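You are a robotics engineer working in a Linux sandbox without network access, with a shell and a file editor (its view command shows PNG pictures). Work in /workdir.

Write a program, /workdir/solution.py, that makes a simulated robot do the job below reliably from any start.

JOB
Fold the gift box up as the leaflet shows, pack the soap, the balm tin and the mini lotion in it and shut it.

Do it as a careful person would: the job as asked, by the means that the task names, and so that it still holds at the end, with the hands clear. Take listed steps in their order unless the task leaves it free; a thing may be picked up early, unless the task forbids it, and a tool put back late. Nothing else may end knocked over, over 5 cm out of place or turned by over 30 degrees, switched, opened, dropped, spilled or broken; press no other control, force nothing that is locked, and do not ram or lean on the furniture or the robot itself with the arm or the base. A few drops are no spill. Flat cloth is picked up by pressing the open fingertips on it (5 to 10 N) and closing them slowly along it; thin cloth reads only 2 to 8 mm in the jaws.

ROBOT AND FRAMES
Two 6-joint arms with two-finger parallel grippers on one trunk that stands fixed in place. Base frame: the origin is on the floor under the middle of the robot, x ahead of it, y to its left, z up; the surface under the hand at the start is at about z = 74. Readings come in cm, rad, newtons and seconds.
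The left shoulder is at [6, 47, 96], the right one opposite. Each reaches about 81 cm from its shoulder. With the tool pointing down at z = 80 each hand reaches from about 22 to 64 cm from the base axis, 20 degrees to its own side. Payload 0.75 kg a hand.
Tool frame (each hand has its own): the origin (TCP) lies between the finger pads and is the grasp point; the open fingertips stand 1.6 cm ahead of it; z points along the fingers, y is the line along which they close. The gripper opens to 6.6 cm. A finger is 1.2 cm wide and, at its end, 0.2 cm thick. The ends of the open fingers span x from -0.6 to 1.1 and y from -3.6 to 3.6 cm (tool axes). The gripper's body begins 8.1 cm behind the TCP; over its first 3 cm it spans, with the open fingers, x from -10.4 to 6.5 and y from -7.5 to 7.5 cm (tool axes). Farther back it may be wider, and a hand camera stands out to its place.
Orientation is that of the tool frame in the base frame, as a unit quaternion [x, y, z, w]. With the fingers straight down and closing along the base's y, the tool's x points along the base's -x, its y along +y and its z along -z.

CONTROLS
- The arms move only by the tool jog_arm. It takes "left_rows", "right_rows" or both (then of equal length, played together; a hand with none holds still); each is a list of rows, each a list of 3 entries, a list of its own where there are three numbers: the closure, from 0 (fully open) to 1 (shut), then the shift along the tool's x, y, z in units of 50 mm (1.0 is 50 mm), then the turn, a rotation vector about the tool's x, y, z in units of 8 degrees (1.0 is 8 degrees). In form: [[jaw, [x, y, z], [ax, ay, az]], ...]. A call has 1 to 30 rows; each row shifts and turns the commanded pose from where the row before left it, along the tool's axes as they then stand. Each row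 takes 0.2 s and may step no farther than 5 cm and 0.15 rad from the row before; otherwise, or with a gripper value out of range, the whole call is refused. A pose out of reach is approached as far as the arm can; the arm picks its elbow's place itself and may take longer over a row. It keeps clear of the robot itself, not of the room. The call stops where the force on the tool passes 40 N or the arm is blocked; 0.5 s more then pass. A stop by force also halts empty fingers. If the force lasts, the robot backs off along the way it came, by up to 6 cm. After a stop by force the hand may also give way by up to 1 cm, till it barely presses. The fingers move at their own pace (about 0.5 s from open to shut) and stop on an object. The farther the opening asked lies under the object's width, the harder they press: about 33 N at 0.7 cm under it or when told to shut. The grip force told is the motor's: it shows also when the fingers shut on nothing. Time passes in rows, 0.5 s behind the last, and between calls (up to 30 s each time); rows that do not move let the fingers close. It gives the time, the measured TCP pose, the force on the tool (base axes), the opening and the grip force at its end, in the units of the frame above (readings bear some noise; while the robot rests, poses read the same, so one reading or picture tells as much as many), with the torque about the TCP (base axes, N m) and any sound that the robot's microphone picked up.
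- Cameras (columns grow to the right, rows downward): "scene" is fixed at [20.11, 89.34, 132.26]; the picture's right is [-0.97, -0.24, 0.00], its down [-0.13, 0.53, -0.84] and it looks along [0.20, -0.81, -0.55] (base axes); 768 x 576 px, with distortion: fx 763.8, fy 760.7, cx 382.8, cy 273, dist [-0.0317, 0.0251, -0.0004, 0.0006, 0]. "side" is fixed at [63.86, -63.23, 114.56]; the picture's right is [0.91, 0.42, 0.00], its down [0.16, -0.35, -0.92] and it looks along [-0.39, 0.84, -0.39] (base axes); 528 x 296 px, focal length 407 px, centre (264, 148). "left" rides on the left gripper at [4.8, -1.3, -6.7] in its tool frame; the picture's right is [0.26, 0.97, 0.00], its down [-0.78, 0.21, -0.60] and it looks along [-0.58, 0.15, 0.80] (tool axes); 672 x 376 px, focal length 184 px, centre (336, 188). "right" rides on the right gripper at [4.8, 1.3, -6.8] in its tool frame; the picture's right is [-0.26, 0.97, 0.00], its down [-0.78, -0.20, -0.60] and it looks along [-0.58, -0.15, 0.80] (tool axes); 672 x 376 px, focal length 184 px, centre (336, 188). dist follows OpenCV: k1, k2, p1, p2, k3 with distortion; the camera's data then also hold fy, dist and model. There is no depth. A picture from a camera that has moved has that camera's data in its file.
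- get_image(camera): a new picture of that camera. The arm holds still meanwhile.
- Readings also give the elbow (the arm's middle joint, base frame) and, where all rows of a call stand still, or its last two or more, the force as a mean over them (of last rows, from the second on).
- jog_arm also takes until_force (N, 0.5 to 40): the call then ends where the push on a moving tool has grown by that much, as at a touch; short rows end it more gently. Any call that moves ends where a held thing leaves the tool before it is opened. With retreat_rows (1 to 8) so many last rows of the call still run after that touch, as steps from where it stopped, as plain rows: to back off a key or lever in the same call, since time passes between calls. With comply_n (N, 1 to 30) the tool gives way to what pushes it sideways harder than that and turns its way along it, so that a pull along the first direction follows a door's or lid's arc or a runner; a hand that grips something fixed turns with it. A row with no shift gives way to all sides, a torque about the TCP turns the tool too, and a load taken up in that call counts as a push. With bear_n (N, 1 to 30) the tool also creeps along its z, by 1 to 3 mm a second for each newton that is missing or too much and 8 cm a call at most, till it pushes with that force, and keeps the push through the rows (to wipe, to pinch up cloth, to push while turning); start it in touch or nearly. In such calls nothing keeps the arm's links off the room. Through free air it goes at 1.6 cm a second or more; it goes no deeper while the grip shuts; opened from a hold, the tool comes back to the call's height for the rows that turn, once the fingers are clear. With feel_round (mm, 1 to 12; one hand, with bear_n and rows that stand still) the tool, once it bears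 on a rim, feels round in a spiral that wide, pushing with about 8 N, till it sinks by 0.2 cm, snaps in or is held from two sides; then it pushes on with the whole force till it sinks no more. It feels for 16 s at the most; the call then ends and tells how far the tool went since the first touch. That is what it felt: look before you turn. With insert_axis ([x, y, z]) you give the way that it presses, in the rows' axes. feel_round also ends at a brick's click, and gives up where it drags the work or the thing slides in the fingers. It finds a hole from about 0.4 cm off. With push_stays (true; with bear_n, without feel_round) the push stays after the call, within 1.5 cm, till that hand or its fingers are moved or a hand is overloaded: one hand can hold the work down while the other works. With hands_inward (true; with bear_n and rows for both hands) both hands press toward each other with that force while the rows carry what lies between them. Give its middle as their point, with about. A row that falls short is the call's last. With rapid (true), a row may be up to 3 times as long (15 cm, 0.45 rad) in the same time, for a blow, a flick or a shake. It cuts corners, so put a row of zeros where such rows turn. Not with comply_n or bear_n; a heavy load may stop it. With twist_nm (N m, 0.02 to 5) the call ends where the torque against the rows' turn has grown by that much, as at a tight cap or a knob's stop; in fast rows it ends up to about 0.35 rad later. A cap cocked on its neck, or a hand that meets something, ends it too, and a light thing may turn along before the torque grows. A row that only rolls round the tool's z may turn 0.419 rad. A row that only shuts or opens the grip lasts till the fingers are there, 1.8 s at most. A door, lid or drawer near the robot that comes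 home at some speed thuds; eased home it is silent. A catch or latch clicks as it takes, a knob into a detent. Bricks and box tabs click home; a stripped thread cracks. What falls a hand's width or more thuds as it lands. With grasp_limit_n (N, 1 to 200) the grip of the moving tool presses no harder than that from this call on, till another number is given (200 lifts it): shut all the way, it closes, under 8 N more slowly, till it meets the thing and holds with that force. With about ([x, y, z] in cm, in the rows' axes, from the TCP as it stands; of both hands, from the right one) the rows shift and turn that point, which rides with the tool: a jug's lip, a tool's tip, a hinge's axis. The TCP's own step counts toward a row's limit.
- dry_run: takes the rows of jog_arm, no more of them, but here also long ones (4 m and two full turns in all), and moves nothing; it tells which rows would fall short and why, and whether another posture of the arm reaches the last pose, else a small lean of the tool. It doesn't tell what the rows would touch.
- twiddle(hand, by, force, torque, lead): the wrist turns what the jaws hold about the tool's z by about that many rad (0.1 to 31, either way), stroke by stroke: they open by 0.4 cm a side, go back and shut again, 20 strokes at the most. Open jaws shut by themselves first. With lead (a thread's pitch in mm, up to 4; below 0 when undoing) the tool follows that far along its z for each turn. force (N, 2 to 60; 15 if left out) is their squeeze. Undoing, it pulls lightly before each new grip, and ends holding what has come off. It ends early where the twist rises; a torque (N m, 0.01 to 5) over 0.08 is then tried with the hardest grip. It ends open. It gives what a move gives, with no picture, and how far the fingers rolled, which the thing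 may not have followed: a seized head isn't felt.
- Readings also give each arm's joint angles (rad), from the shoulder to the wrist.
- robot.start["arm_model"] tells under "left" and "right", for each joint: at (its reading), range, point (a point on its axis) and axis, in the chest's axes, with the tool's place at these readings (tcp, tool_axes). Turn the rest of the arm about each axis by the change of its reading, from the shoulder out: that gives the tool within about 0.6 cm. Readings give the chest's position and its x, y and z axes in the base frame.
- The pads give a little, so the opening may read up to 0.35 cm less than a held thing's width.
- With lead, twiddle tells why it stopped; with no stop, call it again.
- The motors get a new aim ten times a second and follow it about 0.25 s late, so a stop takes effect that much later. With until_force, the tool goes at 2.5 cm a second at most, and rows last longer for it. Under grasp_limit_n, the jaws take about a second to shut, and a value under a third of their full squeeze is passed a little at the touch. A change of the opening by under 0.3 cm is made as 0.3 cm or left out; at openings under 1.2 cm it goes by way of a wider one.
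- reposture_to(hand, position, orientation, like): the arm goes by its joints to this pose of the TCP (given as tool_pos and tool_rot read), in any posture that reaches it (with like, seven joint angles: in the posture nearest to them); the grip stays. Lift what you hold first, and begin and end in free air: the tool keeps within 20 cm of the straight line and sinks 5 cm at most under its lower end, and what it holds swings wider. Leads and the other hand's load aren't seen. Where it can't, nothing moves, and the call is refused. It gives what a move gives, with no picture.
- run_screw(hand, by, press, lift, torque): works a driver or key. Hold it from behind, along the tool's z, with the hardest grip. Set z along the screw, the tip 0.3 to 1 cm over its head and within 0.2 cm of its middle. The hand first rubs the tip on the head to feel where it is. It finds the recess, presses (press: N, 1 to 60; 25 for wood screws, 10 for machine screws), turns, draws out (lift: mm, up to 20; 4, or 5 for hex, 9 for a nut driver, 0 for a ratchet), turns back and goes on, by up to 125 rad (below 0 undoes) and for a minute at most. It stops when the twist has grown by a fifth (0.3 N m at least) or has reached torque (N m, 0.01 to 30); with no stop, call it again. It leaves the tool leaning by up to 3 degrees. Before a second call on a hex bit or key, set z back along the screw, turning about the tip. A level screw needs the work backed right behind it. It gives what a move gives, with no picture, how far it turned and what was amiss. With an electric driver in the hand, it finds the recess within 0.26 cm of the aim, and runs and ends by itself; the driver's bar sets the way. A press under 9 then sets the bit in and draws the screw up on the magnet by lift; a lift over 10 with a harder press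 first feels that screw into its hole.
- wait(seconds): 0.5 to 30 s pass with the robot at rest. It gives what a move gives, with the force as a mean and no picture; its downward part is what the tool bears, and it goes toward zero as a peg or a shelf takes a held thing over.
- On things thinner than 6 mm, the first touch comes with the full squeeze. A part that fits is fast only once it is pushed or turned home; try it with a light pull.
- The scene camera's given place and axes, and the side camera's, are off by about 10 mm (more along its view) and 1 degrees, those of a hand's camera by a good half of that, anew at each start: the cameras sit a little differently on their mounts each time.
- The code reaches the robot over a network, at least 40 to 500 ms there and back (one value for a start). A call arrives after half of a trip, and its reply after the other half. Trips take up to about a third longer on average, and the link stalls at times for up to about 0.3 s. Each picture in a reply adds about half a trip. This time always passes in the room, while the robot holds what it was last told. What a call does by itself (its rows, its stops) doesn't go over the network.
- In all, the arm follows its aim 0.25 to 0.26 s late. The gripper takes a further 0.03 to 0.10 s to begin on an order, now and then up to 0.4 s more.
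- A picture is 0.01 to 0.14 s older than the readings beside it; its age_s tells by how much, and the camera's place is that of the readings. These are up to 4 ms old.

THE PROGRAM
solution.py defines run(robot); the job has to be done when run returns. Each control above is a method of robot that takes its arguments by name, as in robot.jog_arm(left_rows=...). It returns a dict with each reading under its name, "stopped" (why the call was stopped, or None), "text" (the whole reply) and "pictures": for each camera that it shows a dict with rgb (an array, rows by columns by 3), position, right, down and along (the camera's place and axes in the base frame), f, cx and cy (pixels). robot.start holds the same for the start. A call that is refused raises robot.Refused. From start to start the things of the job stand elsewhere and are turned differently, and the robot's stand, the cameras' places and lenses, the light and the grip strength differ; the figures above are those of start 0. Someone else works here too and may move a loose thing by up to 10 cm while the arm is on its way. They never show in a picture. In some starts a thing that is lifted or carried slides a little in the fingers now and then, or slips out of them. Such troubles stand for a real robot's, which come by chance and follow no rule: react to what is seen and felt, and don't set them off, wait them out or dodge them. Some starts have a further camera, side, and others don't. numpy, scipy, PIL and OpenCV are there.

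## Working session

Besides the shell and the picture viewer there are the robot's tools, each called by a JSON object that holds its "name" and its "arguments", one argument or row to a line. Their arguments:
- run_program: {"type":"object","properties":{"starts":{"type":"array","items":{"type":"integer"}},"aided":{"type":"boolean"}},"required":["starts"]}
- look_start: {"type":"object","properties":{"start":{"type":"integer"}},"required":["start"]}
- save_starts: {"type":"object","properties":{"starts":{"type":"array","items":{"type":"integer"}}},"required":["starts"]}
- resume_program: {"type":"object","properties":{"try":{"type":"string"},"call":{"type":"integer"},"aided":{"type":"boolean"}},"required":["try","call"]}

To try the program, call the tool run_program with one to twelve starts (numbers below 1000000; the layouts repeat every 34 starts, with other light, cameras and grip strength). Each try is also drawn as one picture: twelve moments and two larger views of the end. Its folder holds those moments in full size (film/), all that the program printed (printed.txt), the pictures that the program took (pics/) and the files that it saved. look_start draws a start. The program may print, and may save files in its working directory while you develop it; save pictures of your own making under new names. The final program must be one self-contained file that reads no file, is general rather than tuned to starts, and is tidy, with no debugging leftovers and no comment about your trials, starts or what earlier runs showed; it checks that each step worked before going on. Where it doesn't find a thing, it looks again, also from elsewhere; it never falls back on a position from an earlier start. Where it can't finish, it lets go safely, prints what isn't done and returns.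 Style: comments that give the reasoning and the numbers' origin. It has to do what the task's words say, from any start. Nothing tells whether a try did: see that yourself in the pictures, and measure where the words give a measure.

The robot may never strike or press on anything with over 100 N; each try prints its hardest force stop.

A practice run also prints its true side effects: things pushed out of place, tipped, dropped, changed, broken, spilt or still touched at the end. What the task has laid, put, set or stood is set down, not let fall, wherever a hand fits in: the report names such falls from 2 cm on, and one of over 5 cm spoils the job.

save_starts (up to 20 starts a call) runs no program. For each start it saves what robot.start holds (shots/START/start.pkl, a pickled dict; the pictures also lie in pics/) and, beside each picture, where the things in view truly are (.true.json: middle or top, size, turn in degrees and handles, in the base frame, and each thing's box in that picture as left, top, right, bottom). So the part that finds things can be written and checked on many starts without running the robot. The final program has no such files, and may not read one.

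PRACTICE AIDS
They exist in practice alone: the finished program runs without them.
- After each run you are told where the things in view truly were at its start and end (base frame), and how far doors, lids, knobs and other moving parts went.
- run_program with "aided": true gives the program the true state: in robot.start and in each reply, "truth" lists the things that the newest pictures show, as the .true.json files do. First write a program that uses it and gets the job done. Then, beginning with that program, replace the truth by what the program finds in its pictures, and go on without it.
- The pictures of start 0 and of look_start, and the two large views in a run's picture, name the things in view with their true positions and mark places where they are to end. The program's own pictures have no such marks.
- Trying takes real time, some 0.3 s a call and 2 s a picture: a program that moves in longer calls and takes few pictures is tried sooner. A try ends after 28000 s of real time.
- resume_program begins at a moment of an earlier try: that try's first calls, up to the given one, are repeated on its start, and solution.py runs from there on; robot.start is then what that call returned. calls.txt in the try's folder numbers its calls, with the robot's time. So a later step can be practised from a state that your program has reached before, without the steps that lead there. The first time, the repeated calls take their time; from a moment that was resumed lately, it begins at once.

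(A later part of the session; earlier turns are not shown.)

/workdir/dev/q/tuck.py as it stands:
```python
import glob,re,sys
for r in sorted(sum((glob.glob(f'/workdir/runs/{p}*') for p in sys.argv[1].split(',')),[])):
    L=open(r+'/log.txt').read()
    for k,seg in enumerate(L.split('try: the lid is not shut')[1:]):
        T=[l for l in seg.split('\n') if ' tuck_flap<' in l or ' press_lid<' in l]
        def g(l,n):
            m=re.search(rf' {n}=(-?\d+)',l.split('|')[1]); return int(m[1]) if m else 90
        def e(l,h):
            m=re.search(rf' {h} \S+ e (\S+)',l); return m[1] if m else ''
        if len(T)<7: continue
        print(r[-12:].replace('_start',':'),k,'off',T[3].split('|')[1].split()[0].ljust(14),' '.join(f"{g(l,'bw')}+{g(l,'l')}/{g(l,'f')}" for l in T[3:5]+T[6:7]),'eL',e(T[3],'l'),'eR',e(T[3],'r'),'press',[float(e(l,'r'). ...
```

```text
truly, at the start (base frame, cm): gift box middle [32.6, 5.7, 74.1], turned -36.0 degrees; soap middle [32.6, -22.8, 75.9], turned 123.0 degrees; gift box inside top [32.7, 5.8, 74.3], turned -36.0 degrees; balm tin middle [40.0, -18.0, 75.8], turned 107.0 degrees; mini lotion middle [48.3, -14.9, 75.9], turned -158.0 degrees; gift box back wall middle [38.1, 13.2, 74.1], turned to -0.0 degrees (shut 90.0, open 0.0); parts board middle [40.5, -18.8, 74.4], turned 117.0 degrees; gift box left side middle [23.7, 12.3, 74.1], turned to 0.0 degrees (shut 90.0, open 0.0); gift box left back ear middle [29.2, 19.7, 74.1], turned to 0.0 degrees (shut 90.0, open 0.0); gift box front wall middle [27.1, -1.8, 74.1], turned to -0.0 degrees (shut 90.0, open 0.0); gift box right side middle [41.5, -0.9, 74.1], turned to 0.0 degrees (shut 90.0, open 0.0); gift box right back ear middle [47.0, 6.6, 74.1], turned to 0.0 degrees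 (shut 90.0, open 0.0); gift box lid middle [43.3, 20.3, 74.1], turned to -0.0 degrees (shut 90.0, open 0.0); gift box wall top middle [25.4, -4.0, 74.1], turned to -0.0 degrees (shut 90.0, open 0.0); gift box left front ear middle [18.1, 4.6, 74.1], turned to -0.0 degrees (shut 90.0, open 0.0); gift box left lid wing middle [35.4, 26.5, 74.1], turned to 0.0 degrees (shut 90.0, open 0.0)
truly, at the end (base frame, cm): gift box middle [39.3, 17.3, 74.1], turned 15.0 degrees; soap middle [36.7, 14.9, 75.4], turned -169.0 degrees; gift box inside top [39.2, 17.4, 74.3], turned 15.0 degrees; balm tin middle [43.6, 17.0, 75.3], turned -160.0 degrees; mini lotion middle [38.6, 20.9, 75.4], turned -76.0 degrees; parts board middle [40.5, -18.9, 74.4], turned 117.0 degrees; gift box back wall middle [37.5, 24.1, 76.6], turned to 87.3 degrees (shut 90.0, open 0.0); gift box left back ear middle [31.8, 22.2, 76.6], turned to 89.4 degrees (shut 90.0, open 0.0); gift box right back ear middle [43.4, 25.2, 76.6], turned to 89.4 degrees (shut 90.0, open 0.0); gift box lid middle [39.1, 18.0, 78.9], turned to 92.9 degrees (shut 90.0, open 0.0); gift box left lid wing middle [31.2, 15.6, 77.1], turned to 87.7 degrees (shut 90.0, open 0.0); gift box left side middle [30.9, 15.1, 76.6], turned to 89.4 degrees (shut 90.0, open 0.0); gift box right lid wing middle [47.2, 19.8, 77.1], turned to 87.8 degrees (shut 90.0, open 0.0); gift box right side middle [47.7, 19.5, 76.6], turned to 89.4 degrees (shut 90.0, open 0.0); gift box wall top middle [40.9, 10.9, 79.0], turned to 88.5 degrees (shut 90.0, open 0.0); gift box lid flap middle [40.7, 11.7, 76.9], turned to 86.7 degrees (shut 90.0, open 0.0)
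truly, parts that move: gift box back wall turns from 90 (shut) to 0 (open) degrees: -0 at the start, -1.2 to 90.5 on the way, 87.3 at the end; gift box left side turns from 90 (shut) to 0 (open) degrees: 0 at the start, 0 to 141.9 on the way, 89.4 at the end; gift box left back ear turns from 90 (shut) to 0 (open) degrees: 0 at the start, -16.3 to 150.1 on the way, 89.4 at the end; gift box front wall turns from 90 (shut) to 0 (open) degrees: -0 at the start, -2.8 to 90.5 on the way, 89.4 at the end; gift box right side turns from 90 (shut) to 0 (open) degrees: 0 at the start, 0 to 140.6 on the way, 89.4 at the end; gift box right back ear turns from 90 (shut) to 0 (open) degrees: 0 at the start, -12.6 to 149.3 on the way, 89.4 at the end; gift box lid turns from 90 (shut) to 0 (open) degrees: -0 at the start, -0.2 to 92.9 on the way, 92.9 at the end; gift box wall top turns from 90 (shut) to 0 (open) degrees: -0 at the start, -0.3 to 97 on the way, 88.5 at the end
finished

start 259: the program ran to its end; ended at 1046 s after 483 calls; force stops 0; side effects: none; picture: runs/109_start259/film.png
truly, at the start (base frame, cm): gift box middle [43.9, 22.5, 74.1], turned 27.0 degrees; soap middle [33.0, -17.7, 75.9], turned 137.0 degrees; gift box inside top [43.9, 22.6, 74.3], turned 27.0 degrees; balm tin middle [39.0, -11.1, 75.8], turned 121.0 degrees; mini lotion middle [46.3, -6.1, 75.9], turned -144.0 degrees; gift box left side middle [34.1, 17.4, 74.1], turned to 0.0 degrees (shut 90.0, open 0.0); gift box left back ear middle [29.9, 25.6, 74.1], turned to 0.0 degrees (shut 90.0, open 0.0); gift box left front ear middle [38.5, 9.0, 74.1], turned to -0.0 degrees (shut 90.0, open 0.0); gift box back wall middle [39.7, 30.8, 74.1], turned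 to -0.0 degrees (shut 90.0, open 0.0); gift box front wall middle [48.2, 14.2, 74.1], turned to -0.0 degrees (shut 90.0, open 0.0); gift box wall top middle [49.5, 11.8, 74.1], turned to -0.0 degrees (shut 90.0, open 0.0); gift box inner wall middle [50.7, 9.4, 74.1], turned to 0.0 degrees (shut 90.0, open 0.0); gift box left lid wing middle [26.6, 34.3, 74.1], turned to 0.0 degrees (shut 90.0, open 0.0); gift box right side middle [53.8, 27.6, 74.1], turned to 0.0 degrees (shut 90.0, open 0.0); gift box lid middle [35.6, 38.6, 74.1], turned to 0.0 degrees (shut 90.0, open 0.0); gift box right back ear middle [49.5, 35.8, 74.1], turned to 0.0 degrees (shut 90.0, open 0.0)
truly, at the end (base frame, cm): gift box middle [38.8, 17.6, 74.1], turned 13.0 degrees; soap middle [36.0, 15.3, 75.4], turned -170.0 degrees; gift box inside top [38.8, 17.8, 74.3], turned 13.0 degrees; balm tin middle [43.5, 17.5, 75.3], turned -153.0 degrees; mini lotion middle [38.6, 21.7, 75.4], turned -77.0 degrees; parts board middle [39.6, -11.8, 74.4], turned 131.0 degrees; gift box back wall middle [37.2, 24.5, 76.6], turned to 87.5 degrees (shut 90.0, open 0.0); gift box left back ear middle [31.5, 22.7, 76.6], turned to 89.5 degrees (shut 90.0, open 0.0); gift box right back ear middle [43.1, 25.4, 76.6], turned to 89.5 degrees (shut 90.0, open 0.0); gift box lid middle [38.7, 18.3, 78.9], turned to 92.6 degrees (shut 90.0, open 0.0); gift box left lid wing middle [30.7, 16.1, 77.1], turned to 87.7 degrees (shut 90.0, open 0.0); gift box left side middle [30.4, 15.6, 76.6], turned to 89.2 degrees (shut 90.0, open 0.0); gift box right lid wing middle [46.8, 19.9, 77.1], turned to 87.7 degrees (shut 90.0, open 0.0); gift box right side middle [47.3, 19.6, 76.6], turned to 89.2 degrees (shut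 90.0, open 0.0); gift box wall top middle [40.3, 11.2, 79.0], turned to 87.4 degrees (shut 90.0, open 0.0); gift box lid flap middle [40.1, 12.0, 77.0], turned to 87.0 degrees (shut 90.0, open 0.0)
truly, parts that move: gift box left side turns from 90 (shut) to 0 (open) degrees: 0 at the start, -0.1 to 143.7 on the way, 89.2 at the end; gift box left back ear turns from 90 (shut) to 0 (open) degrees: 0 at the start, -21.3 to 149.5 on the way, 89.5 at the end; gift box left front ear turns from 90 (shut) to 0 (open) degrees: -0 at the start, -21.4 to 149.9 on the way, 89.6 at the end; gift box back wall turns from 90 (shut) to 0 (open) degrees: -0 at the start, -1.3 to 90.5 on the way, 87.5 at the end; gift box front wall turns from 90 (shut) to 0 (open) degrees: -0 at the start, -1.8 to 90.5 on the way, 89.4 at the end; gift box wall top turns from 90 (shut) to 0 (open) degrees: -0 at the start, -0.2 to 96.6 on the way, 87.4 at the end; gift box inner wall turns from 90 (shut) to 0 (open) degrees: 0 at the start, 0 to 110.6 on the way, 91.8 at the end; gift box left lid wing turns from 90 (shut) to 0 (open) degrees: 0 at the start, 0 to 143.6 on the way, 87.7 at the end
finished

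start 260: the program ran to its end; ended at 839 s after 390 calls; force stops 0; side effects: none; picture: runs/109_start260/film.png
truly, at the start (base frame, cm): gift box middle [33.9, 11.4, 74.1], turned 14.0 degrees; soap middle [42.7, -24.2, 75.9], turned 116.0 degrees; gift box inside top [33.8, 11.6, 74.3], turned 14.0 degrees; balm tin middle [50.7, -20.2, 75.8], turned 100.0 degrees; mini lotion middle [59.3, -18.2, 75.9], turned -165.0 degrees; parts board middle [51.0, -21.2, 74.4], turned 110.0 degrees; gift box back wall middle [31.7, 20.4, 74.1], turned to -0.0 degrees (shut 90.0, open 0.0); gift box left side middle [23.1, 8.8, 74.1], turned to 0.0 degrees (shut 90.0, open 0.0); gift box front wall middle [36.1, 2.3, 74.1], turned to -0.0 degrees (shut 90.0, open 0.0); gift box left back ear middle [21.0, 17.8, 74.1], turned to 0.0 degrees (shut 90.0, open 0.0); gift box right side middle [44.6, 14.0, 74.1], turned to 0.0 degrees (shut 90.0, open 0.0); gift box right back ear middle [42.4, 23.0, 74.1], turned to 0.0 degrees (shut 90.0, open 0.0); gift box wall top middle [36.8, -0.3, 74.1], turned to -0.0 degrees (shut 90.0, open 0.0); gift box left front ear middle [25.4, -0.5, 74.1], turned to -0.0 degrees (shut 90.0, open 0.0); gift box lid middle [29.6, 29.0, 74.1], turned to 0.0 degrees (shut 90.0, open 0.0); gift box inner wall middle [37.4, -3.0, 74.1], turned to 0.0 degrees (shut 90.0, open 0.0)
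truly, at the end (base frame, cm): gift box middle [38.9, 17.5, 74.1], turned 14.0 degrees; soap middle [36.6, 15.1, 75.4], turned -167.0 degrees; gift box inside top [38.8, 17.6, 74.3], turned 14.0 degrees; balm tin middle [43.6, 17.1, 75.3], turned -158.0 degrees; mini lotion middle [38.6, 21.3, 75.4], turned -78.0 degrees; gift box back wall middle [37.2, 24.3, 76.6], turned to 87.4 degrees (shut 90.0, open 0.0); gift box left back ear middle [31.5, 22.5, 76.6], turned to 89.4 degrees (shut 90.0, open 0.0); gift box right back ear middle [43.1, 25.3, 76.6], turned to 89.4 degrees (shut 90.0, open 0.0); gift box lid middle [38.7, 18.1, 78.9], turned to 92.7 degrees (shut 90.0, open 0.0); parts board middle [51.0, -21.2, 74.4], turned 110.0 degrees; gift box left lid wing middle [30.7, 15.9, 77.1], turned to 87.7 degrees (shut 90.0, open 0.0); gift box right lid wing middle [46.8, 19.8, 77.1], turned to 87.7 degrees (shut 90.0, open 0.0); gift box left side middle [30.4, 15.4, 76.6], turned to 89.2 degrees (shut 90.0, open 0.0); gift box right side middle [47.3, 19.5, 76.6], turned to 89.2 degrees (shut 90.0, open 0.0); gift box wall top middle [40.4, 11.0, 79.0], turned to 87.7 degrees (shut 90.0, open 0.0); gift box lid flap middle [40.2, 11.8, 77.0], turned to 86.9 degrees (shut 90.0, open 0.0)
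truly, parts that move: gift box back wall turns from 90 (shut) to 0 (open) degrees: -0 at the start, -1.3 to 90.5 on the way, 87.4 at the end; gift box left side turns from 90 (shut) to 0 (open) degrees: 0 at the start, 0 to 143.2 on the way, 89.2 at the end; gift box front wall turns from 90 (shut) to 0 (open) degrees: -0 at the start, -1.4 to 90.6 on the way, 89.4 at the end; gift box left back ear turns from 90 (shut) to 0 (open) degrees: 0 at the start, -20 to 148.5 on the way, 89.4 at the end; gift box right side turns from 90 (shut) to 0 (open) degrees: 0 at the start, 0 to 142.1 on the way, 89.2 at the end; gift box right back ear turns from 90 (shut) to 0 (open) degrees: 0 at the start, -16.9 to 151.2 on the way, 89.4 at the end; gift box wall top turns from 90 (shut) to 0 (open) degrees: -0 at the start, -0.2 to 97.4 on the way, 87.7 at the end; gift box left front ear turns from 90 (shut) to 0 (open) degrees: -0 at the start, -20 to 151.6 on the way, 89.6 at the end
finished

start 261: the program ran to its end; ended at 854 s after 427 calls; force stops 0; side effects: none; picture: runs/109_start261/film.png
truly, at the start (base frame, cm): gift box middle [33.5, 26.5, 74.1], turned 2.0 degrees; soap middle [44.6, -3.6, 75.9], turned -41.0 degrees; gift box inside top [33.5, 26.7, 74.3], turned 2.0 degrees; balm tin middle [38.8, -10.3, 75.8], turned -57.0 degrees; mini lotion middle [31.7, -15.5, 75.9], turned 38.0 degrees; parts board middle [38.2, -9.5, 74.4], turned -47.0 degrees; gift box right side middle [44.5, 26.9, 74.1], turned to 0.0 degrees (shut 90.0, open 0.0); gift box right back ear middle [44.2, 36.2, 74.1], turned to 0.0 degrees (shut 90.0, open 0.0); gift box inner wall middle [34.0, 11.8, 74.1], turned to 0.0 degrees (shut 90.0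, open 0.0); gift box back wall middle [33.1, 35.8, 74.1], turned to -0.0 degrees (shut 90.0, open 0.0); gift box right front ear middle [44.9, 17.4, 74.1], turned to -0.0 degrees (shut 90.0, open 0.0); gift box right lid wing middle [42.8, 45.3, 74.1], turned to 0.0 degrees (shut 90.0, open 0.0); gift box wall top middle [33.9, 14.5, 74.1], turned to -0.0 degrees (shut 90.0, open 0.0); gift box front wall middle [33.8, 17.2, 74.1], turned to -0.0 degrees (shut 90.0, open 0.0); gift box left front ear middle [22.8, 16.6, 74.1], turned to -0.0 degrees (shut 90.0, open 0.0); gift box lid middle [32.8, 44.6, 74.1], turned to 0.0 degrees (shut 90.0, open 0.0)
truly, at the end (base frame, cm): gift box middle [38.8, 17.5, 74.1], turned 15.0 degrees; soap middle [36.0, 15.2, 75.4], turned 12.0 degrees; gift box inside top [38.7, 17.7, 74.3], turned 15.0 degrees; balm tin middle [43.5, 17.5, 75.3], turned 32.0 degrees; mini lotion middle [38.2, 21.4, 75.4], turned 106.0 degrees; gift box back wall middle [37.0, 24.3, 76.6], turned to 87.3 degrees (shut 90.0, open 0.0); parts board middle [38.1, -9.6, 74.4], turned -47.0 degrees; gift box left back ear middle [31.3, 22.4, 76.6], turned to 89.4 degrees (shut 90.0, open 0.0); gift box right back ear middle [42.9, 25.4, 76.6], turned to 89.4 degrees (shut 90.0, open 0.0); gift box lid middle [38.6, 18.2, 79.0], turned to 92.3 degrees (shut 90.0, open 0.0); gift box left lid wing middle [30.7, 15.8, 77.2], turned to 87.7 degrees (shut 90.0, open 0.0); gift box right lid wing middle [46.6, 20.1, 77.2], turned to 87.7 degrees (shut 90.0, open 0.0); gift box left side middle [30.4, 15.3, 76.6], turned to 89.1 degrees (shut 90.0, open 0.0); gift box right side middle [47.2, 19.8, 76.6], turned to 89.1 degrees (shut 90.0, open 0.0); gift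 box wall top middle [40.4, 11.1, 79.0], turned to 86.1 degrees (shut 90.0, open 0.0); gift box lid flap middle [40.2, 12.0, 77.1], turned to 87.2 degrees (shut 90.0, open 0.0)
truly, parts that move: gift box right side turns from 90 (shut) to 0 (open) degrees: 0 at the start, 0 to 140.8 on the way, 89.1 at the end; gift box right back ear turns from 90 (shut) to 0 (open) degrees: 0 at the start, -13 to 150.4 on the way, 89.4 at the end; gift box inner wall turns from 90 (shut) to 0 (open) degrees: 0 at the start, 0 to 111.4 on the way, 93 at the end; gift box back wall turns from 90 (shut) to 0 (open) degrees: -0 at the start, -1.4 to 90.5 on the way, 87.3 at the end; gift box right front ear turns from 90 (shut) to 0 (open) degrees: -0 at the start, -13.1 to 148.7 on the way, 89.6 at the end; gift box right lid wing turns from 90 (shut) to 0 (open) degrees: 0 at the start, 0 to 146.7 on the way, 87.7 at the end; gift box wall top turns from 90 (shut) to 0 (open) degrees: -0 at the start, -0.3 to 96.8 on the way, 86.1 at the end; gift box front wall turns from 90 (shut) to 0 (open) degrees: -0 at the start, -0.9 to 90.6 on the way, 89.4 at the end
finished

start 262: the program ran to its end; ended at 865 s after 388 calls; force stops 0; side effects: none; picture: runs/109_start262/film.png
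truly, at the start (base frame, cm): gift box middle [40.3, 19.8, 74.1], turned 27.0 degrees; soap middle [53.6, -19.0, 75.9], turned -112.0 degrees; gift box inside top [40.2, 19.9, 74.3], turned 27.0 degrees; balm tin middle [45.3, -15.8, 75.8], turned -128.0 degrees; mini lotion middle [38.0, -10.7, 75.9], turned -33.0 degrees; gift box left side middle [30.4, 14.8, 74.1], turned to 0.0 degrees (shut 90.0, open 0.0); gift box back wall middle [36.1, 28.1, 74.1], turned to -0.0 degrees (shut 90.0, open 0.0); gift box front wall middle [44.5, 11.5, 74.1], turned to -0.0 degrees (shut 90.0, open 0.0); gift box left back ear middle [26.2, 23.1, 74.1], turned to 0.0 degrees (shut 90.0, open 0.0); gift box wall top middle [45.7, 9.0, 74.1], turned to -0.0 degrees (shut 90.0, open 0.0); gift box left front ear middle [34.7, 6.3, 74.1], turned to -0.0 degrees (shut 90.0, open 0.0); gift box right side middle [50.2, 24.8, 74.1], turned to 0.0 degrees (shut 90.0, open 0.0); gift box inner wall middle [46.9, 6.6, 74.1], turned to 0.0 degrees (shut 90.0, open 0.0); gift box right back ear middle [46.0, 33.0, 74.1], turned to 0.0 degrees (shut 90.0, open 0.0); gift box right front ear middle [54.4, 16.3, 74.1], turned to -0.0 degrees (shut 90.0, open 0.0); gift box lid middle [32.1, 36.0, 74.1], turned to -0.0 degrees (shut 90.0, open 0.0)
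truly, at the end (base frame, cm): gift box middle [39.4, 17.4, 74.1], turned 15.0 degrees; soap middle [37.1, 15.0, 75.4], turned 12.0 degrees; gift box inside top [39.4, 17.5, 74.3], turned 15.0 degrees; balm tin middle [44.0, 17.1, 75.3], turned -35.0 degrees; mini lotion middle [39.2, 21.2, 75.4], turned 105.0 degrees; gift box back wall middle [37.6, 24.2, 76.6], turned to 87.3 degrees (shut 90.0, open 0.0); parts board middle [45.8, -14.9, 74.4], turned -118.0 degrees; gift box left back ear middle [31.9, 22.2, 76.6], turned to 89.4 degrees (shut 90.0, open 0.0); gift box right back ear middle [43.5, 25.3, 76.6], turned to 89.4 degrees (shut 90.0, open 0.0); gift box lid middle [39.2, 18.1, 78.9], turned to 92.8 degrees (shut 90.0, open 0.0); gift box left lid wing middle [31.3, 15.7, 77.1], turned to 87.7 degrees (shut 90.0, open 0.0); gift box right lid wing middle [47.3, 19.9, 77.1], turned to 87.8 degrees (shut 90.0, open 0.0); gift box left side middle [31.0, 15.2, 76.6], turned to 89.2 degrees (shut 90.0, open 0.0); gift box right side middle [47.8, 19.6, 76.6], turned to 89.2 degrees (shut 90.0, open 0.0); gift box wall top middle [41.1, 11.0, 79.0], turned to 88.1 degrees (shut 90.0, open 0.0); gift box lid flap middle [40.9, 11.8, 77.0], turned to 86.8 degrees (shut 90.0, open 0.0)
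truly, parts that move: gift box left side turns from 90 (shut) to 0 (open) degrees: 0 at the start, 0 to 142.6 on the way, 89.2 at the end; gift box back wall turns from 90 (shut) to 0 (open) degrees: -0 at the start, -1.3 to 90.5 on the way, 87.3 at the end; gift box front wall turns from 90 (shut) to 0 (open) degrees: -0 at the start, -2.7 to 90.5 on the way, 89.4 at the end; gift box left back ear turns from 90 (shut) to 0 (open) degrees: 0 at the start, -18.3 to 149.5 on the way, 89.4 at the end; gift box wall top turns from 90 (shut) to 0 (open) degrees: -0 at the start, -0.2 to 97.1 on the way, 88.1 at the end; gift box left front ear turns from 90 (shut) to 0 (open) degrees: -0 at the start, -18.3 to 150.4 on the way, 89.6 at the end; gift box right side turns from 90 (shut) to 0 (open) degrees: 0 at the start, 0 to 141.6 on the way, 89.2 at the end; gift box inner wall turns from 90 (shut) to 0 (open) degrees: 0 at the start, 0 to 110.2 on the way, 91 at the end
finished

start 263: the program ran to its end; ended at 833 s after 409 calls; force stops 0; side effects: none; picture: runs/109_start263/film.png
truly, at the start (base frame, cm): gift box middle [48.6, 18.5, 74.1], turned -21.0 degrees; soap middle [63.5, -19.7, 75.9], turned -121.0 degrees; gift box inside top [48.7, 18.7, 74.3], turned -21.0 degrees; balm tin middle [55.8, -15.2, 75.8], turned -137.0 degrees; mini lotion middle [49.4, -9.0, 75.9], turned -42.0 degrees; gift box left side middle [38.3, 22.6, 74.1], turned to 0.0 degrees (shut 90.0, open 0.0); gift box left front ear middle [34.9, 13.7, 74.1], turned to -0.0 degrees (shut 90.0, open 0.0); gift box left back ear middle [41.7, 31.2, 74.1], turned to 0.0 degrees (shut 90.0, open 0.0); gift box front wall middle [45.3, 9.8, 74.1],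 turned to -0.0 degrees (shut 90.0, open 0.0); gift box wall top middle [44.3, 7.3, 74.1], turned to -0.0 degrees (shut 90.0, open 0.0); gift box back wall middle [52.0, 27.2, 74.1], turned to -0.0 degrees (shut 90.0, open 0.0); gift box inner wall middle [43.3, 4.8, 74.1], turned to 0.0 degrees (shut 90.0, open 0.0); gift box left lid wing middle [46.0, 39.3, 74.1], turned to 0.0 degrees (shut 90.0, open 0.0); gift box right side middle [59.0, 14.5, 74.1], turned to 0.0 degrees (shut 90.0, open 0.0); gift box lid middle [55.2, 35.4, 74.1], turned to 0.0 degrees (shut 90.0, open 0.0); gift box right front ear middle [55.5, 5.7, 74.1], turned to -0.0 degrees (shut 90.0, open 0.0)
truly, at the end (base frame, cm): gift box middle [39.8, 17.4, 74.1], turned 14.0 degrees; soap middle [37.0, 15.0, 75.4], turned 10.0 degrees; gift box inside top [39.7, 17.6, 74.3], turned 14.0 degrees; balm tin middle [44.8, 17.3, 75.3], turned -38.0 degrees; mini lotion middle [39.5, 21.3, 75.4], turned 105.0 degrees; gift box back wall middle [38.1, 24.2, 76.6], turned to 87.4 degrees (shut 90.0, open 0.0); gift box left back ear middle [32.4, 22.4, 76.6], turned to 89.4 degrees (shut 90.0, open 0.0); gift box right back ear middle [44.0, 25.3, 76.6], turned to 89.4 degrees (shut 90.0, open 0.0); gift box lid middle [39.6, 18.1, 78.9], turned to 93.1 degrees (shut 90.0, open 0.0); gift box left lid wing middle [31.7, 15.8, 77.1], turned to 87.8 degrees (shut 90.0, open 0.0); gift box right lid wing middle [47.7, 19.9, 77.1], turned to 87.7 degrees (shut 90.0, open 0.0); gift box left side middle [31.4, 15.3, 76.6], turned to 89.3 degrees (shut 90.0, open 0.0); gift box right side middle [48.2, 19.5, 76.6], turned to 89.3 degrees (shut 90.0, open 0.0); parts board middle [56.4, -14.4, 74.4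], turned -127.0 degrees; gift box wall top middle [41.4, 11.0, 79.0], turned to 87.2 degrees (shut 90.0, open 0.0); gift box lid flap middle [41.2, 11.8, 76.9], turned to 86.6 degrees (shut 90.0, open 0.0)
truly, parts that move: gift box left side turns from 90 (shut) to 0 (open) degrees: 0 at the start, 0 to 139.7 on the way, 89.3 at the end; gift box left front ear turns from 90 (shut) to 0 (open) degrees: -0 at the start, -10.7 to 150.2 on the way, 89.6 at the end; gift box left back ear turns from 90 (shut) to 0 (open) degrees: 0 at the start, -10.7 to 148.7 on the way, 89.4 at the end; gift box front wall turns from 90 (shut) to 0 (open) degrees: -0 at the start, -3.7 to 90.6 on the way, 89.4 at the end; gift box wall top turns from 90 (shut) to 0 (open) degrees: -0 at the start, -0.4 to 91.4 on the way, 87.2 at the end; gift box back wall turns from 90 (shut) to 0 (open) degrees: -0 at the start, -1.3 to 90.5 on the way, 87.4 at the end; gift box inner wall turns from 90 (shut) to 0 (open) degrees: 0 at the start, 0 to 109.7 on the way, 92 at the end; gift box left lid wing turns from 90 (shut) to 0 (open) degrees: 0 at the start, -0.3 to 147 on the way, 87.8 at the end
finished
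```

```bash
cd /workdir; dev/sum 109; python3 dev/q/tuck.py 109
```

```text
## 109_start252 {'front wall': 2} {'l!/S': 5}
   FINISHED t=848 bw=87 f=87 l=92 wt=88
## 109_start253 {'front wall': 2} {'l!/S': 5}
   FINISHED t=841 bw=87 f=86 l=94 wt=88
## 109_start254 {'front wall': 2} {'l!/S': 4}
   cal LLLLLLLLLRRRRRRRRS; FINISHED t=833 bw=87 f=87 l=93 wt=88
## 109_start255 {'far side': 2, 'front wall': 2} {'l!/S': 3}
   #117 OFF ffe+8; FINISHED t=860 bw=88 f=86 l=93 wt=89
## 109_start256 {'blank': 4, 'near side': 2, 'front wall': 2} {'l!/S': 2}
   #363 lift_to<carry BUMP row 5 (right hand): the held thing left the tool; FINISHED t=968 bw=87 f=87 l=93 wt=88
## 109_start257 {'near side': 2, 'front wall': 2} {'l!/S': 8}
   #113 OFF nbe+9; #127 OFF nbe+10; #325 lift_to<carry BUMP row 15 (left hand): the held thing left the tool; FINISHED t=883 bw=87 f=87 l=92 wt=88
## 109_start258 {'blank': 5, 'near side': 2, 'front wall': 4} {'l!/S': 7}
   #342 lift_to<carry BUMP row 6 (left hand): the held thing left the tool; FINISHED t=1018 bw=87 f=87 l=93 wt=88
## 109_start259 {'blank': 5, 'far side': 3, 'front wall': 2} {'l!/S': 3}
   #481 OFF l-10; FINISHED t=1046 bw=88 f=87 l=93 wt=87
## 109_start260 {'near side': 2, 'front wall': 2} {'l!/S': 1}
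   FINISHED t=839 bw=87 f=87 l=93 wt=88
## 109_start261 {'near side': 4, 'front wall': 2} {'l!/S': 1, 'L/s!': 1}
   FINISHED t=854 bw=87 f=87 l=92 wt=86
## 109_start262 {'front wall': 2} {'l!/S': 3}
   FINISHED t=864 bw=87 f=87 l=93 wt=88
## 109_start263 {'blank': 4, 'front wall': 2} {'l!/S': 6}
   FINISHED t=833 bw=87 f=87 l=93 wt=87
109:252 0 off -0.2,0.3,0.3   88+85/92 88+85/92 87+92/88 eL -0.1,0.0,-0.2 eR -0.1,0.1,-0.2 press [0.2]
109:253 0 off 0.0,0.0,0.5    86+84/92 87+85/92 87+92/88 eL -0.0,-0.1,0.0 eR 0.1,0.1,-0.0 press [0.3]
109:254 0 off 0.1,0.3,-0.5   86+84/92 86+84/92 87+92/87 eL -0.1,0.0,0.0 eR -0.2,0.3,-0.0 press [0.1]
109:255 0 off 0.1,-0.1,-0.4  86+83/108 87+85/92 87+93/87 eL 0.0,-0.1,0.2 eR -0.1,0.1,-0.5 press [-0.0]
109:256 0 off 0.1,0.3,0.6    86+83/92 86+84/92 87+91/88 eL -0.0,0.1,0.0 eR 0.5,0.1,0.0 press [0.2]
109:257 0 off 0.0,0.1,0.8    86+84/92 87+84/92 87+92/88 eL -0.0,-0.1,0.0 eR 0.1,0.2,0.2 press [0.3]
109:258 0 off -0.0,0.2,1.0   86+81/103 86+83/92 87+90/89 eL -0.2,-0.2,0.2 eR 0.3,0.2,0.1 press [0.5, -0.2]
109:259 0 off 0.2,-0.1,0.2   87+86/91 87+87/91 87+91/88 eL -0.2,-0.0,-0.0 eR 0.1,-0.0,-0.4 press [0.2]
109:260 0 off 0.0,0.1,0.1    86+83/92 86+84/92 87+92/88 eL -0.1,-0.0,0.0 eR 0.1,0.2,-0.1 press [0.1]
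109:261 0 off 0.1,0.0,0.1    86+83/95 86+84/92 87+91/88 eL -0.1,-0.1,0.0 eR -0.0,0.1,-0.4 press [0.3]
109:262 0 off 0.0,0.1,0.7    86+84/92 87+86/92 87+92/88 eL -0.0,-0.0,0.1 eR -0.1,0.2,0.0 press [0.3]
109:263 0 off -0.0,0.1,-0.3  87+84/92 87+85/92 87+92/87 eL -0.0,-0.0,-0.1 eR 0.2,-0.0,-0.3 press [0.2]
```

```bash
cd /workdir && ls && ls src dev && wc -l src/*.py && cat dev/mk
```

```text
dev
pics
runs
shots
solution.py
src
start0
tests
dev:
L
a4.py
a5.py
a6.py
a7.py
a8.py
cal1.py
cal2.py
camfit.py
debug.py
e1.py
e10.py
e11.py
e12.py
e13.py
e14.py
e15.py
e16.py
e17.py
e18.py
e19.py
e2.py
e20.py
e21.py
e22.py
e23.py
e24.py
e25.py
e26.py
e27.py
e28.py
e3.py
e4.py
e5.py
e6.py
e7.py
e8.py
e9.py
geom.py
geom2.py
goods.py
grid.py
gtest.py
kin.py
leaf.py
leaflets.json
lg
lib0.py
lib1.py
lib2.py
lib3.py
ls
mall
maps.py
mini.py
mk
mk.sh
mk2.sh
mock.py
mock2.py
msum.py
opt.py
p2.py
p3.py
p4.py
p5.py
p6.py
p7.py
pk
prim.py
q
relook.py
sim.py
src_0421
src_0600
src_after_slip
src_before_slip
sum
t
vis.py
x_b.py
x_c.py
x_draw.py
x_drop.py
x_f.py
x_lotion.py
x_miss.py
x_noscene.py
x_nudge.py
x_off.py
x_out.py
x_pry.py
x_push.py
x_seat.py
x_shut.py
x_slip.py
x_tip.py

src:
1_base.py
2_vision.py
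3_moving.py
4_folding.py
5_job.py
   232 src/1_base.py
   493 src/2_vision.py
   334 src/3_moving.py
   543 src/4_folding.py
   509 src/5_job.py
  2111 total
#!/usr/bin/env python3
"""mk [final] [runs/X/wN.pkl] [stop=step] [extra.py]: build solution.py"""
import sys,glob,base64,os
os.chdir('/workdir'); s=''.join(open(f).read() for f in sorted(glob.glob('src/*.py')))
if 'final' not in sys.argv:
    s+=open('dev/debug.py').read()
    for a in sys.argv[1:]:
        if a.endswith('.pkl'): s=s.replace('RESUME = None','RESUME = %r'%base64.b64encode(open(a,'rb').read()).decode())
        if a.startswith('stop='): s=s.replace('STOP = None','STOP = %r'%a[5:])
        if a.endswith('.py'): s+=open(a).read()
open('solution.py','w').write(s); os.chdir('/tmp'); exec(compile(s,'solution.py','exec'),{})
```

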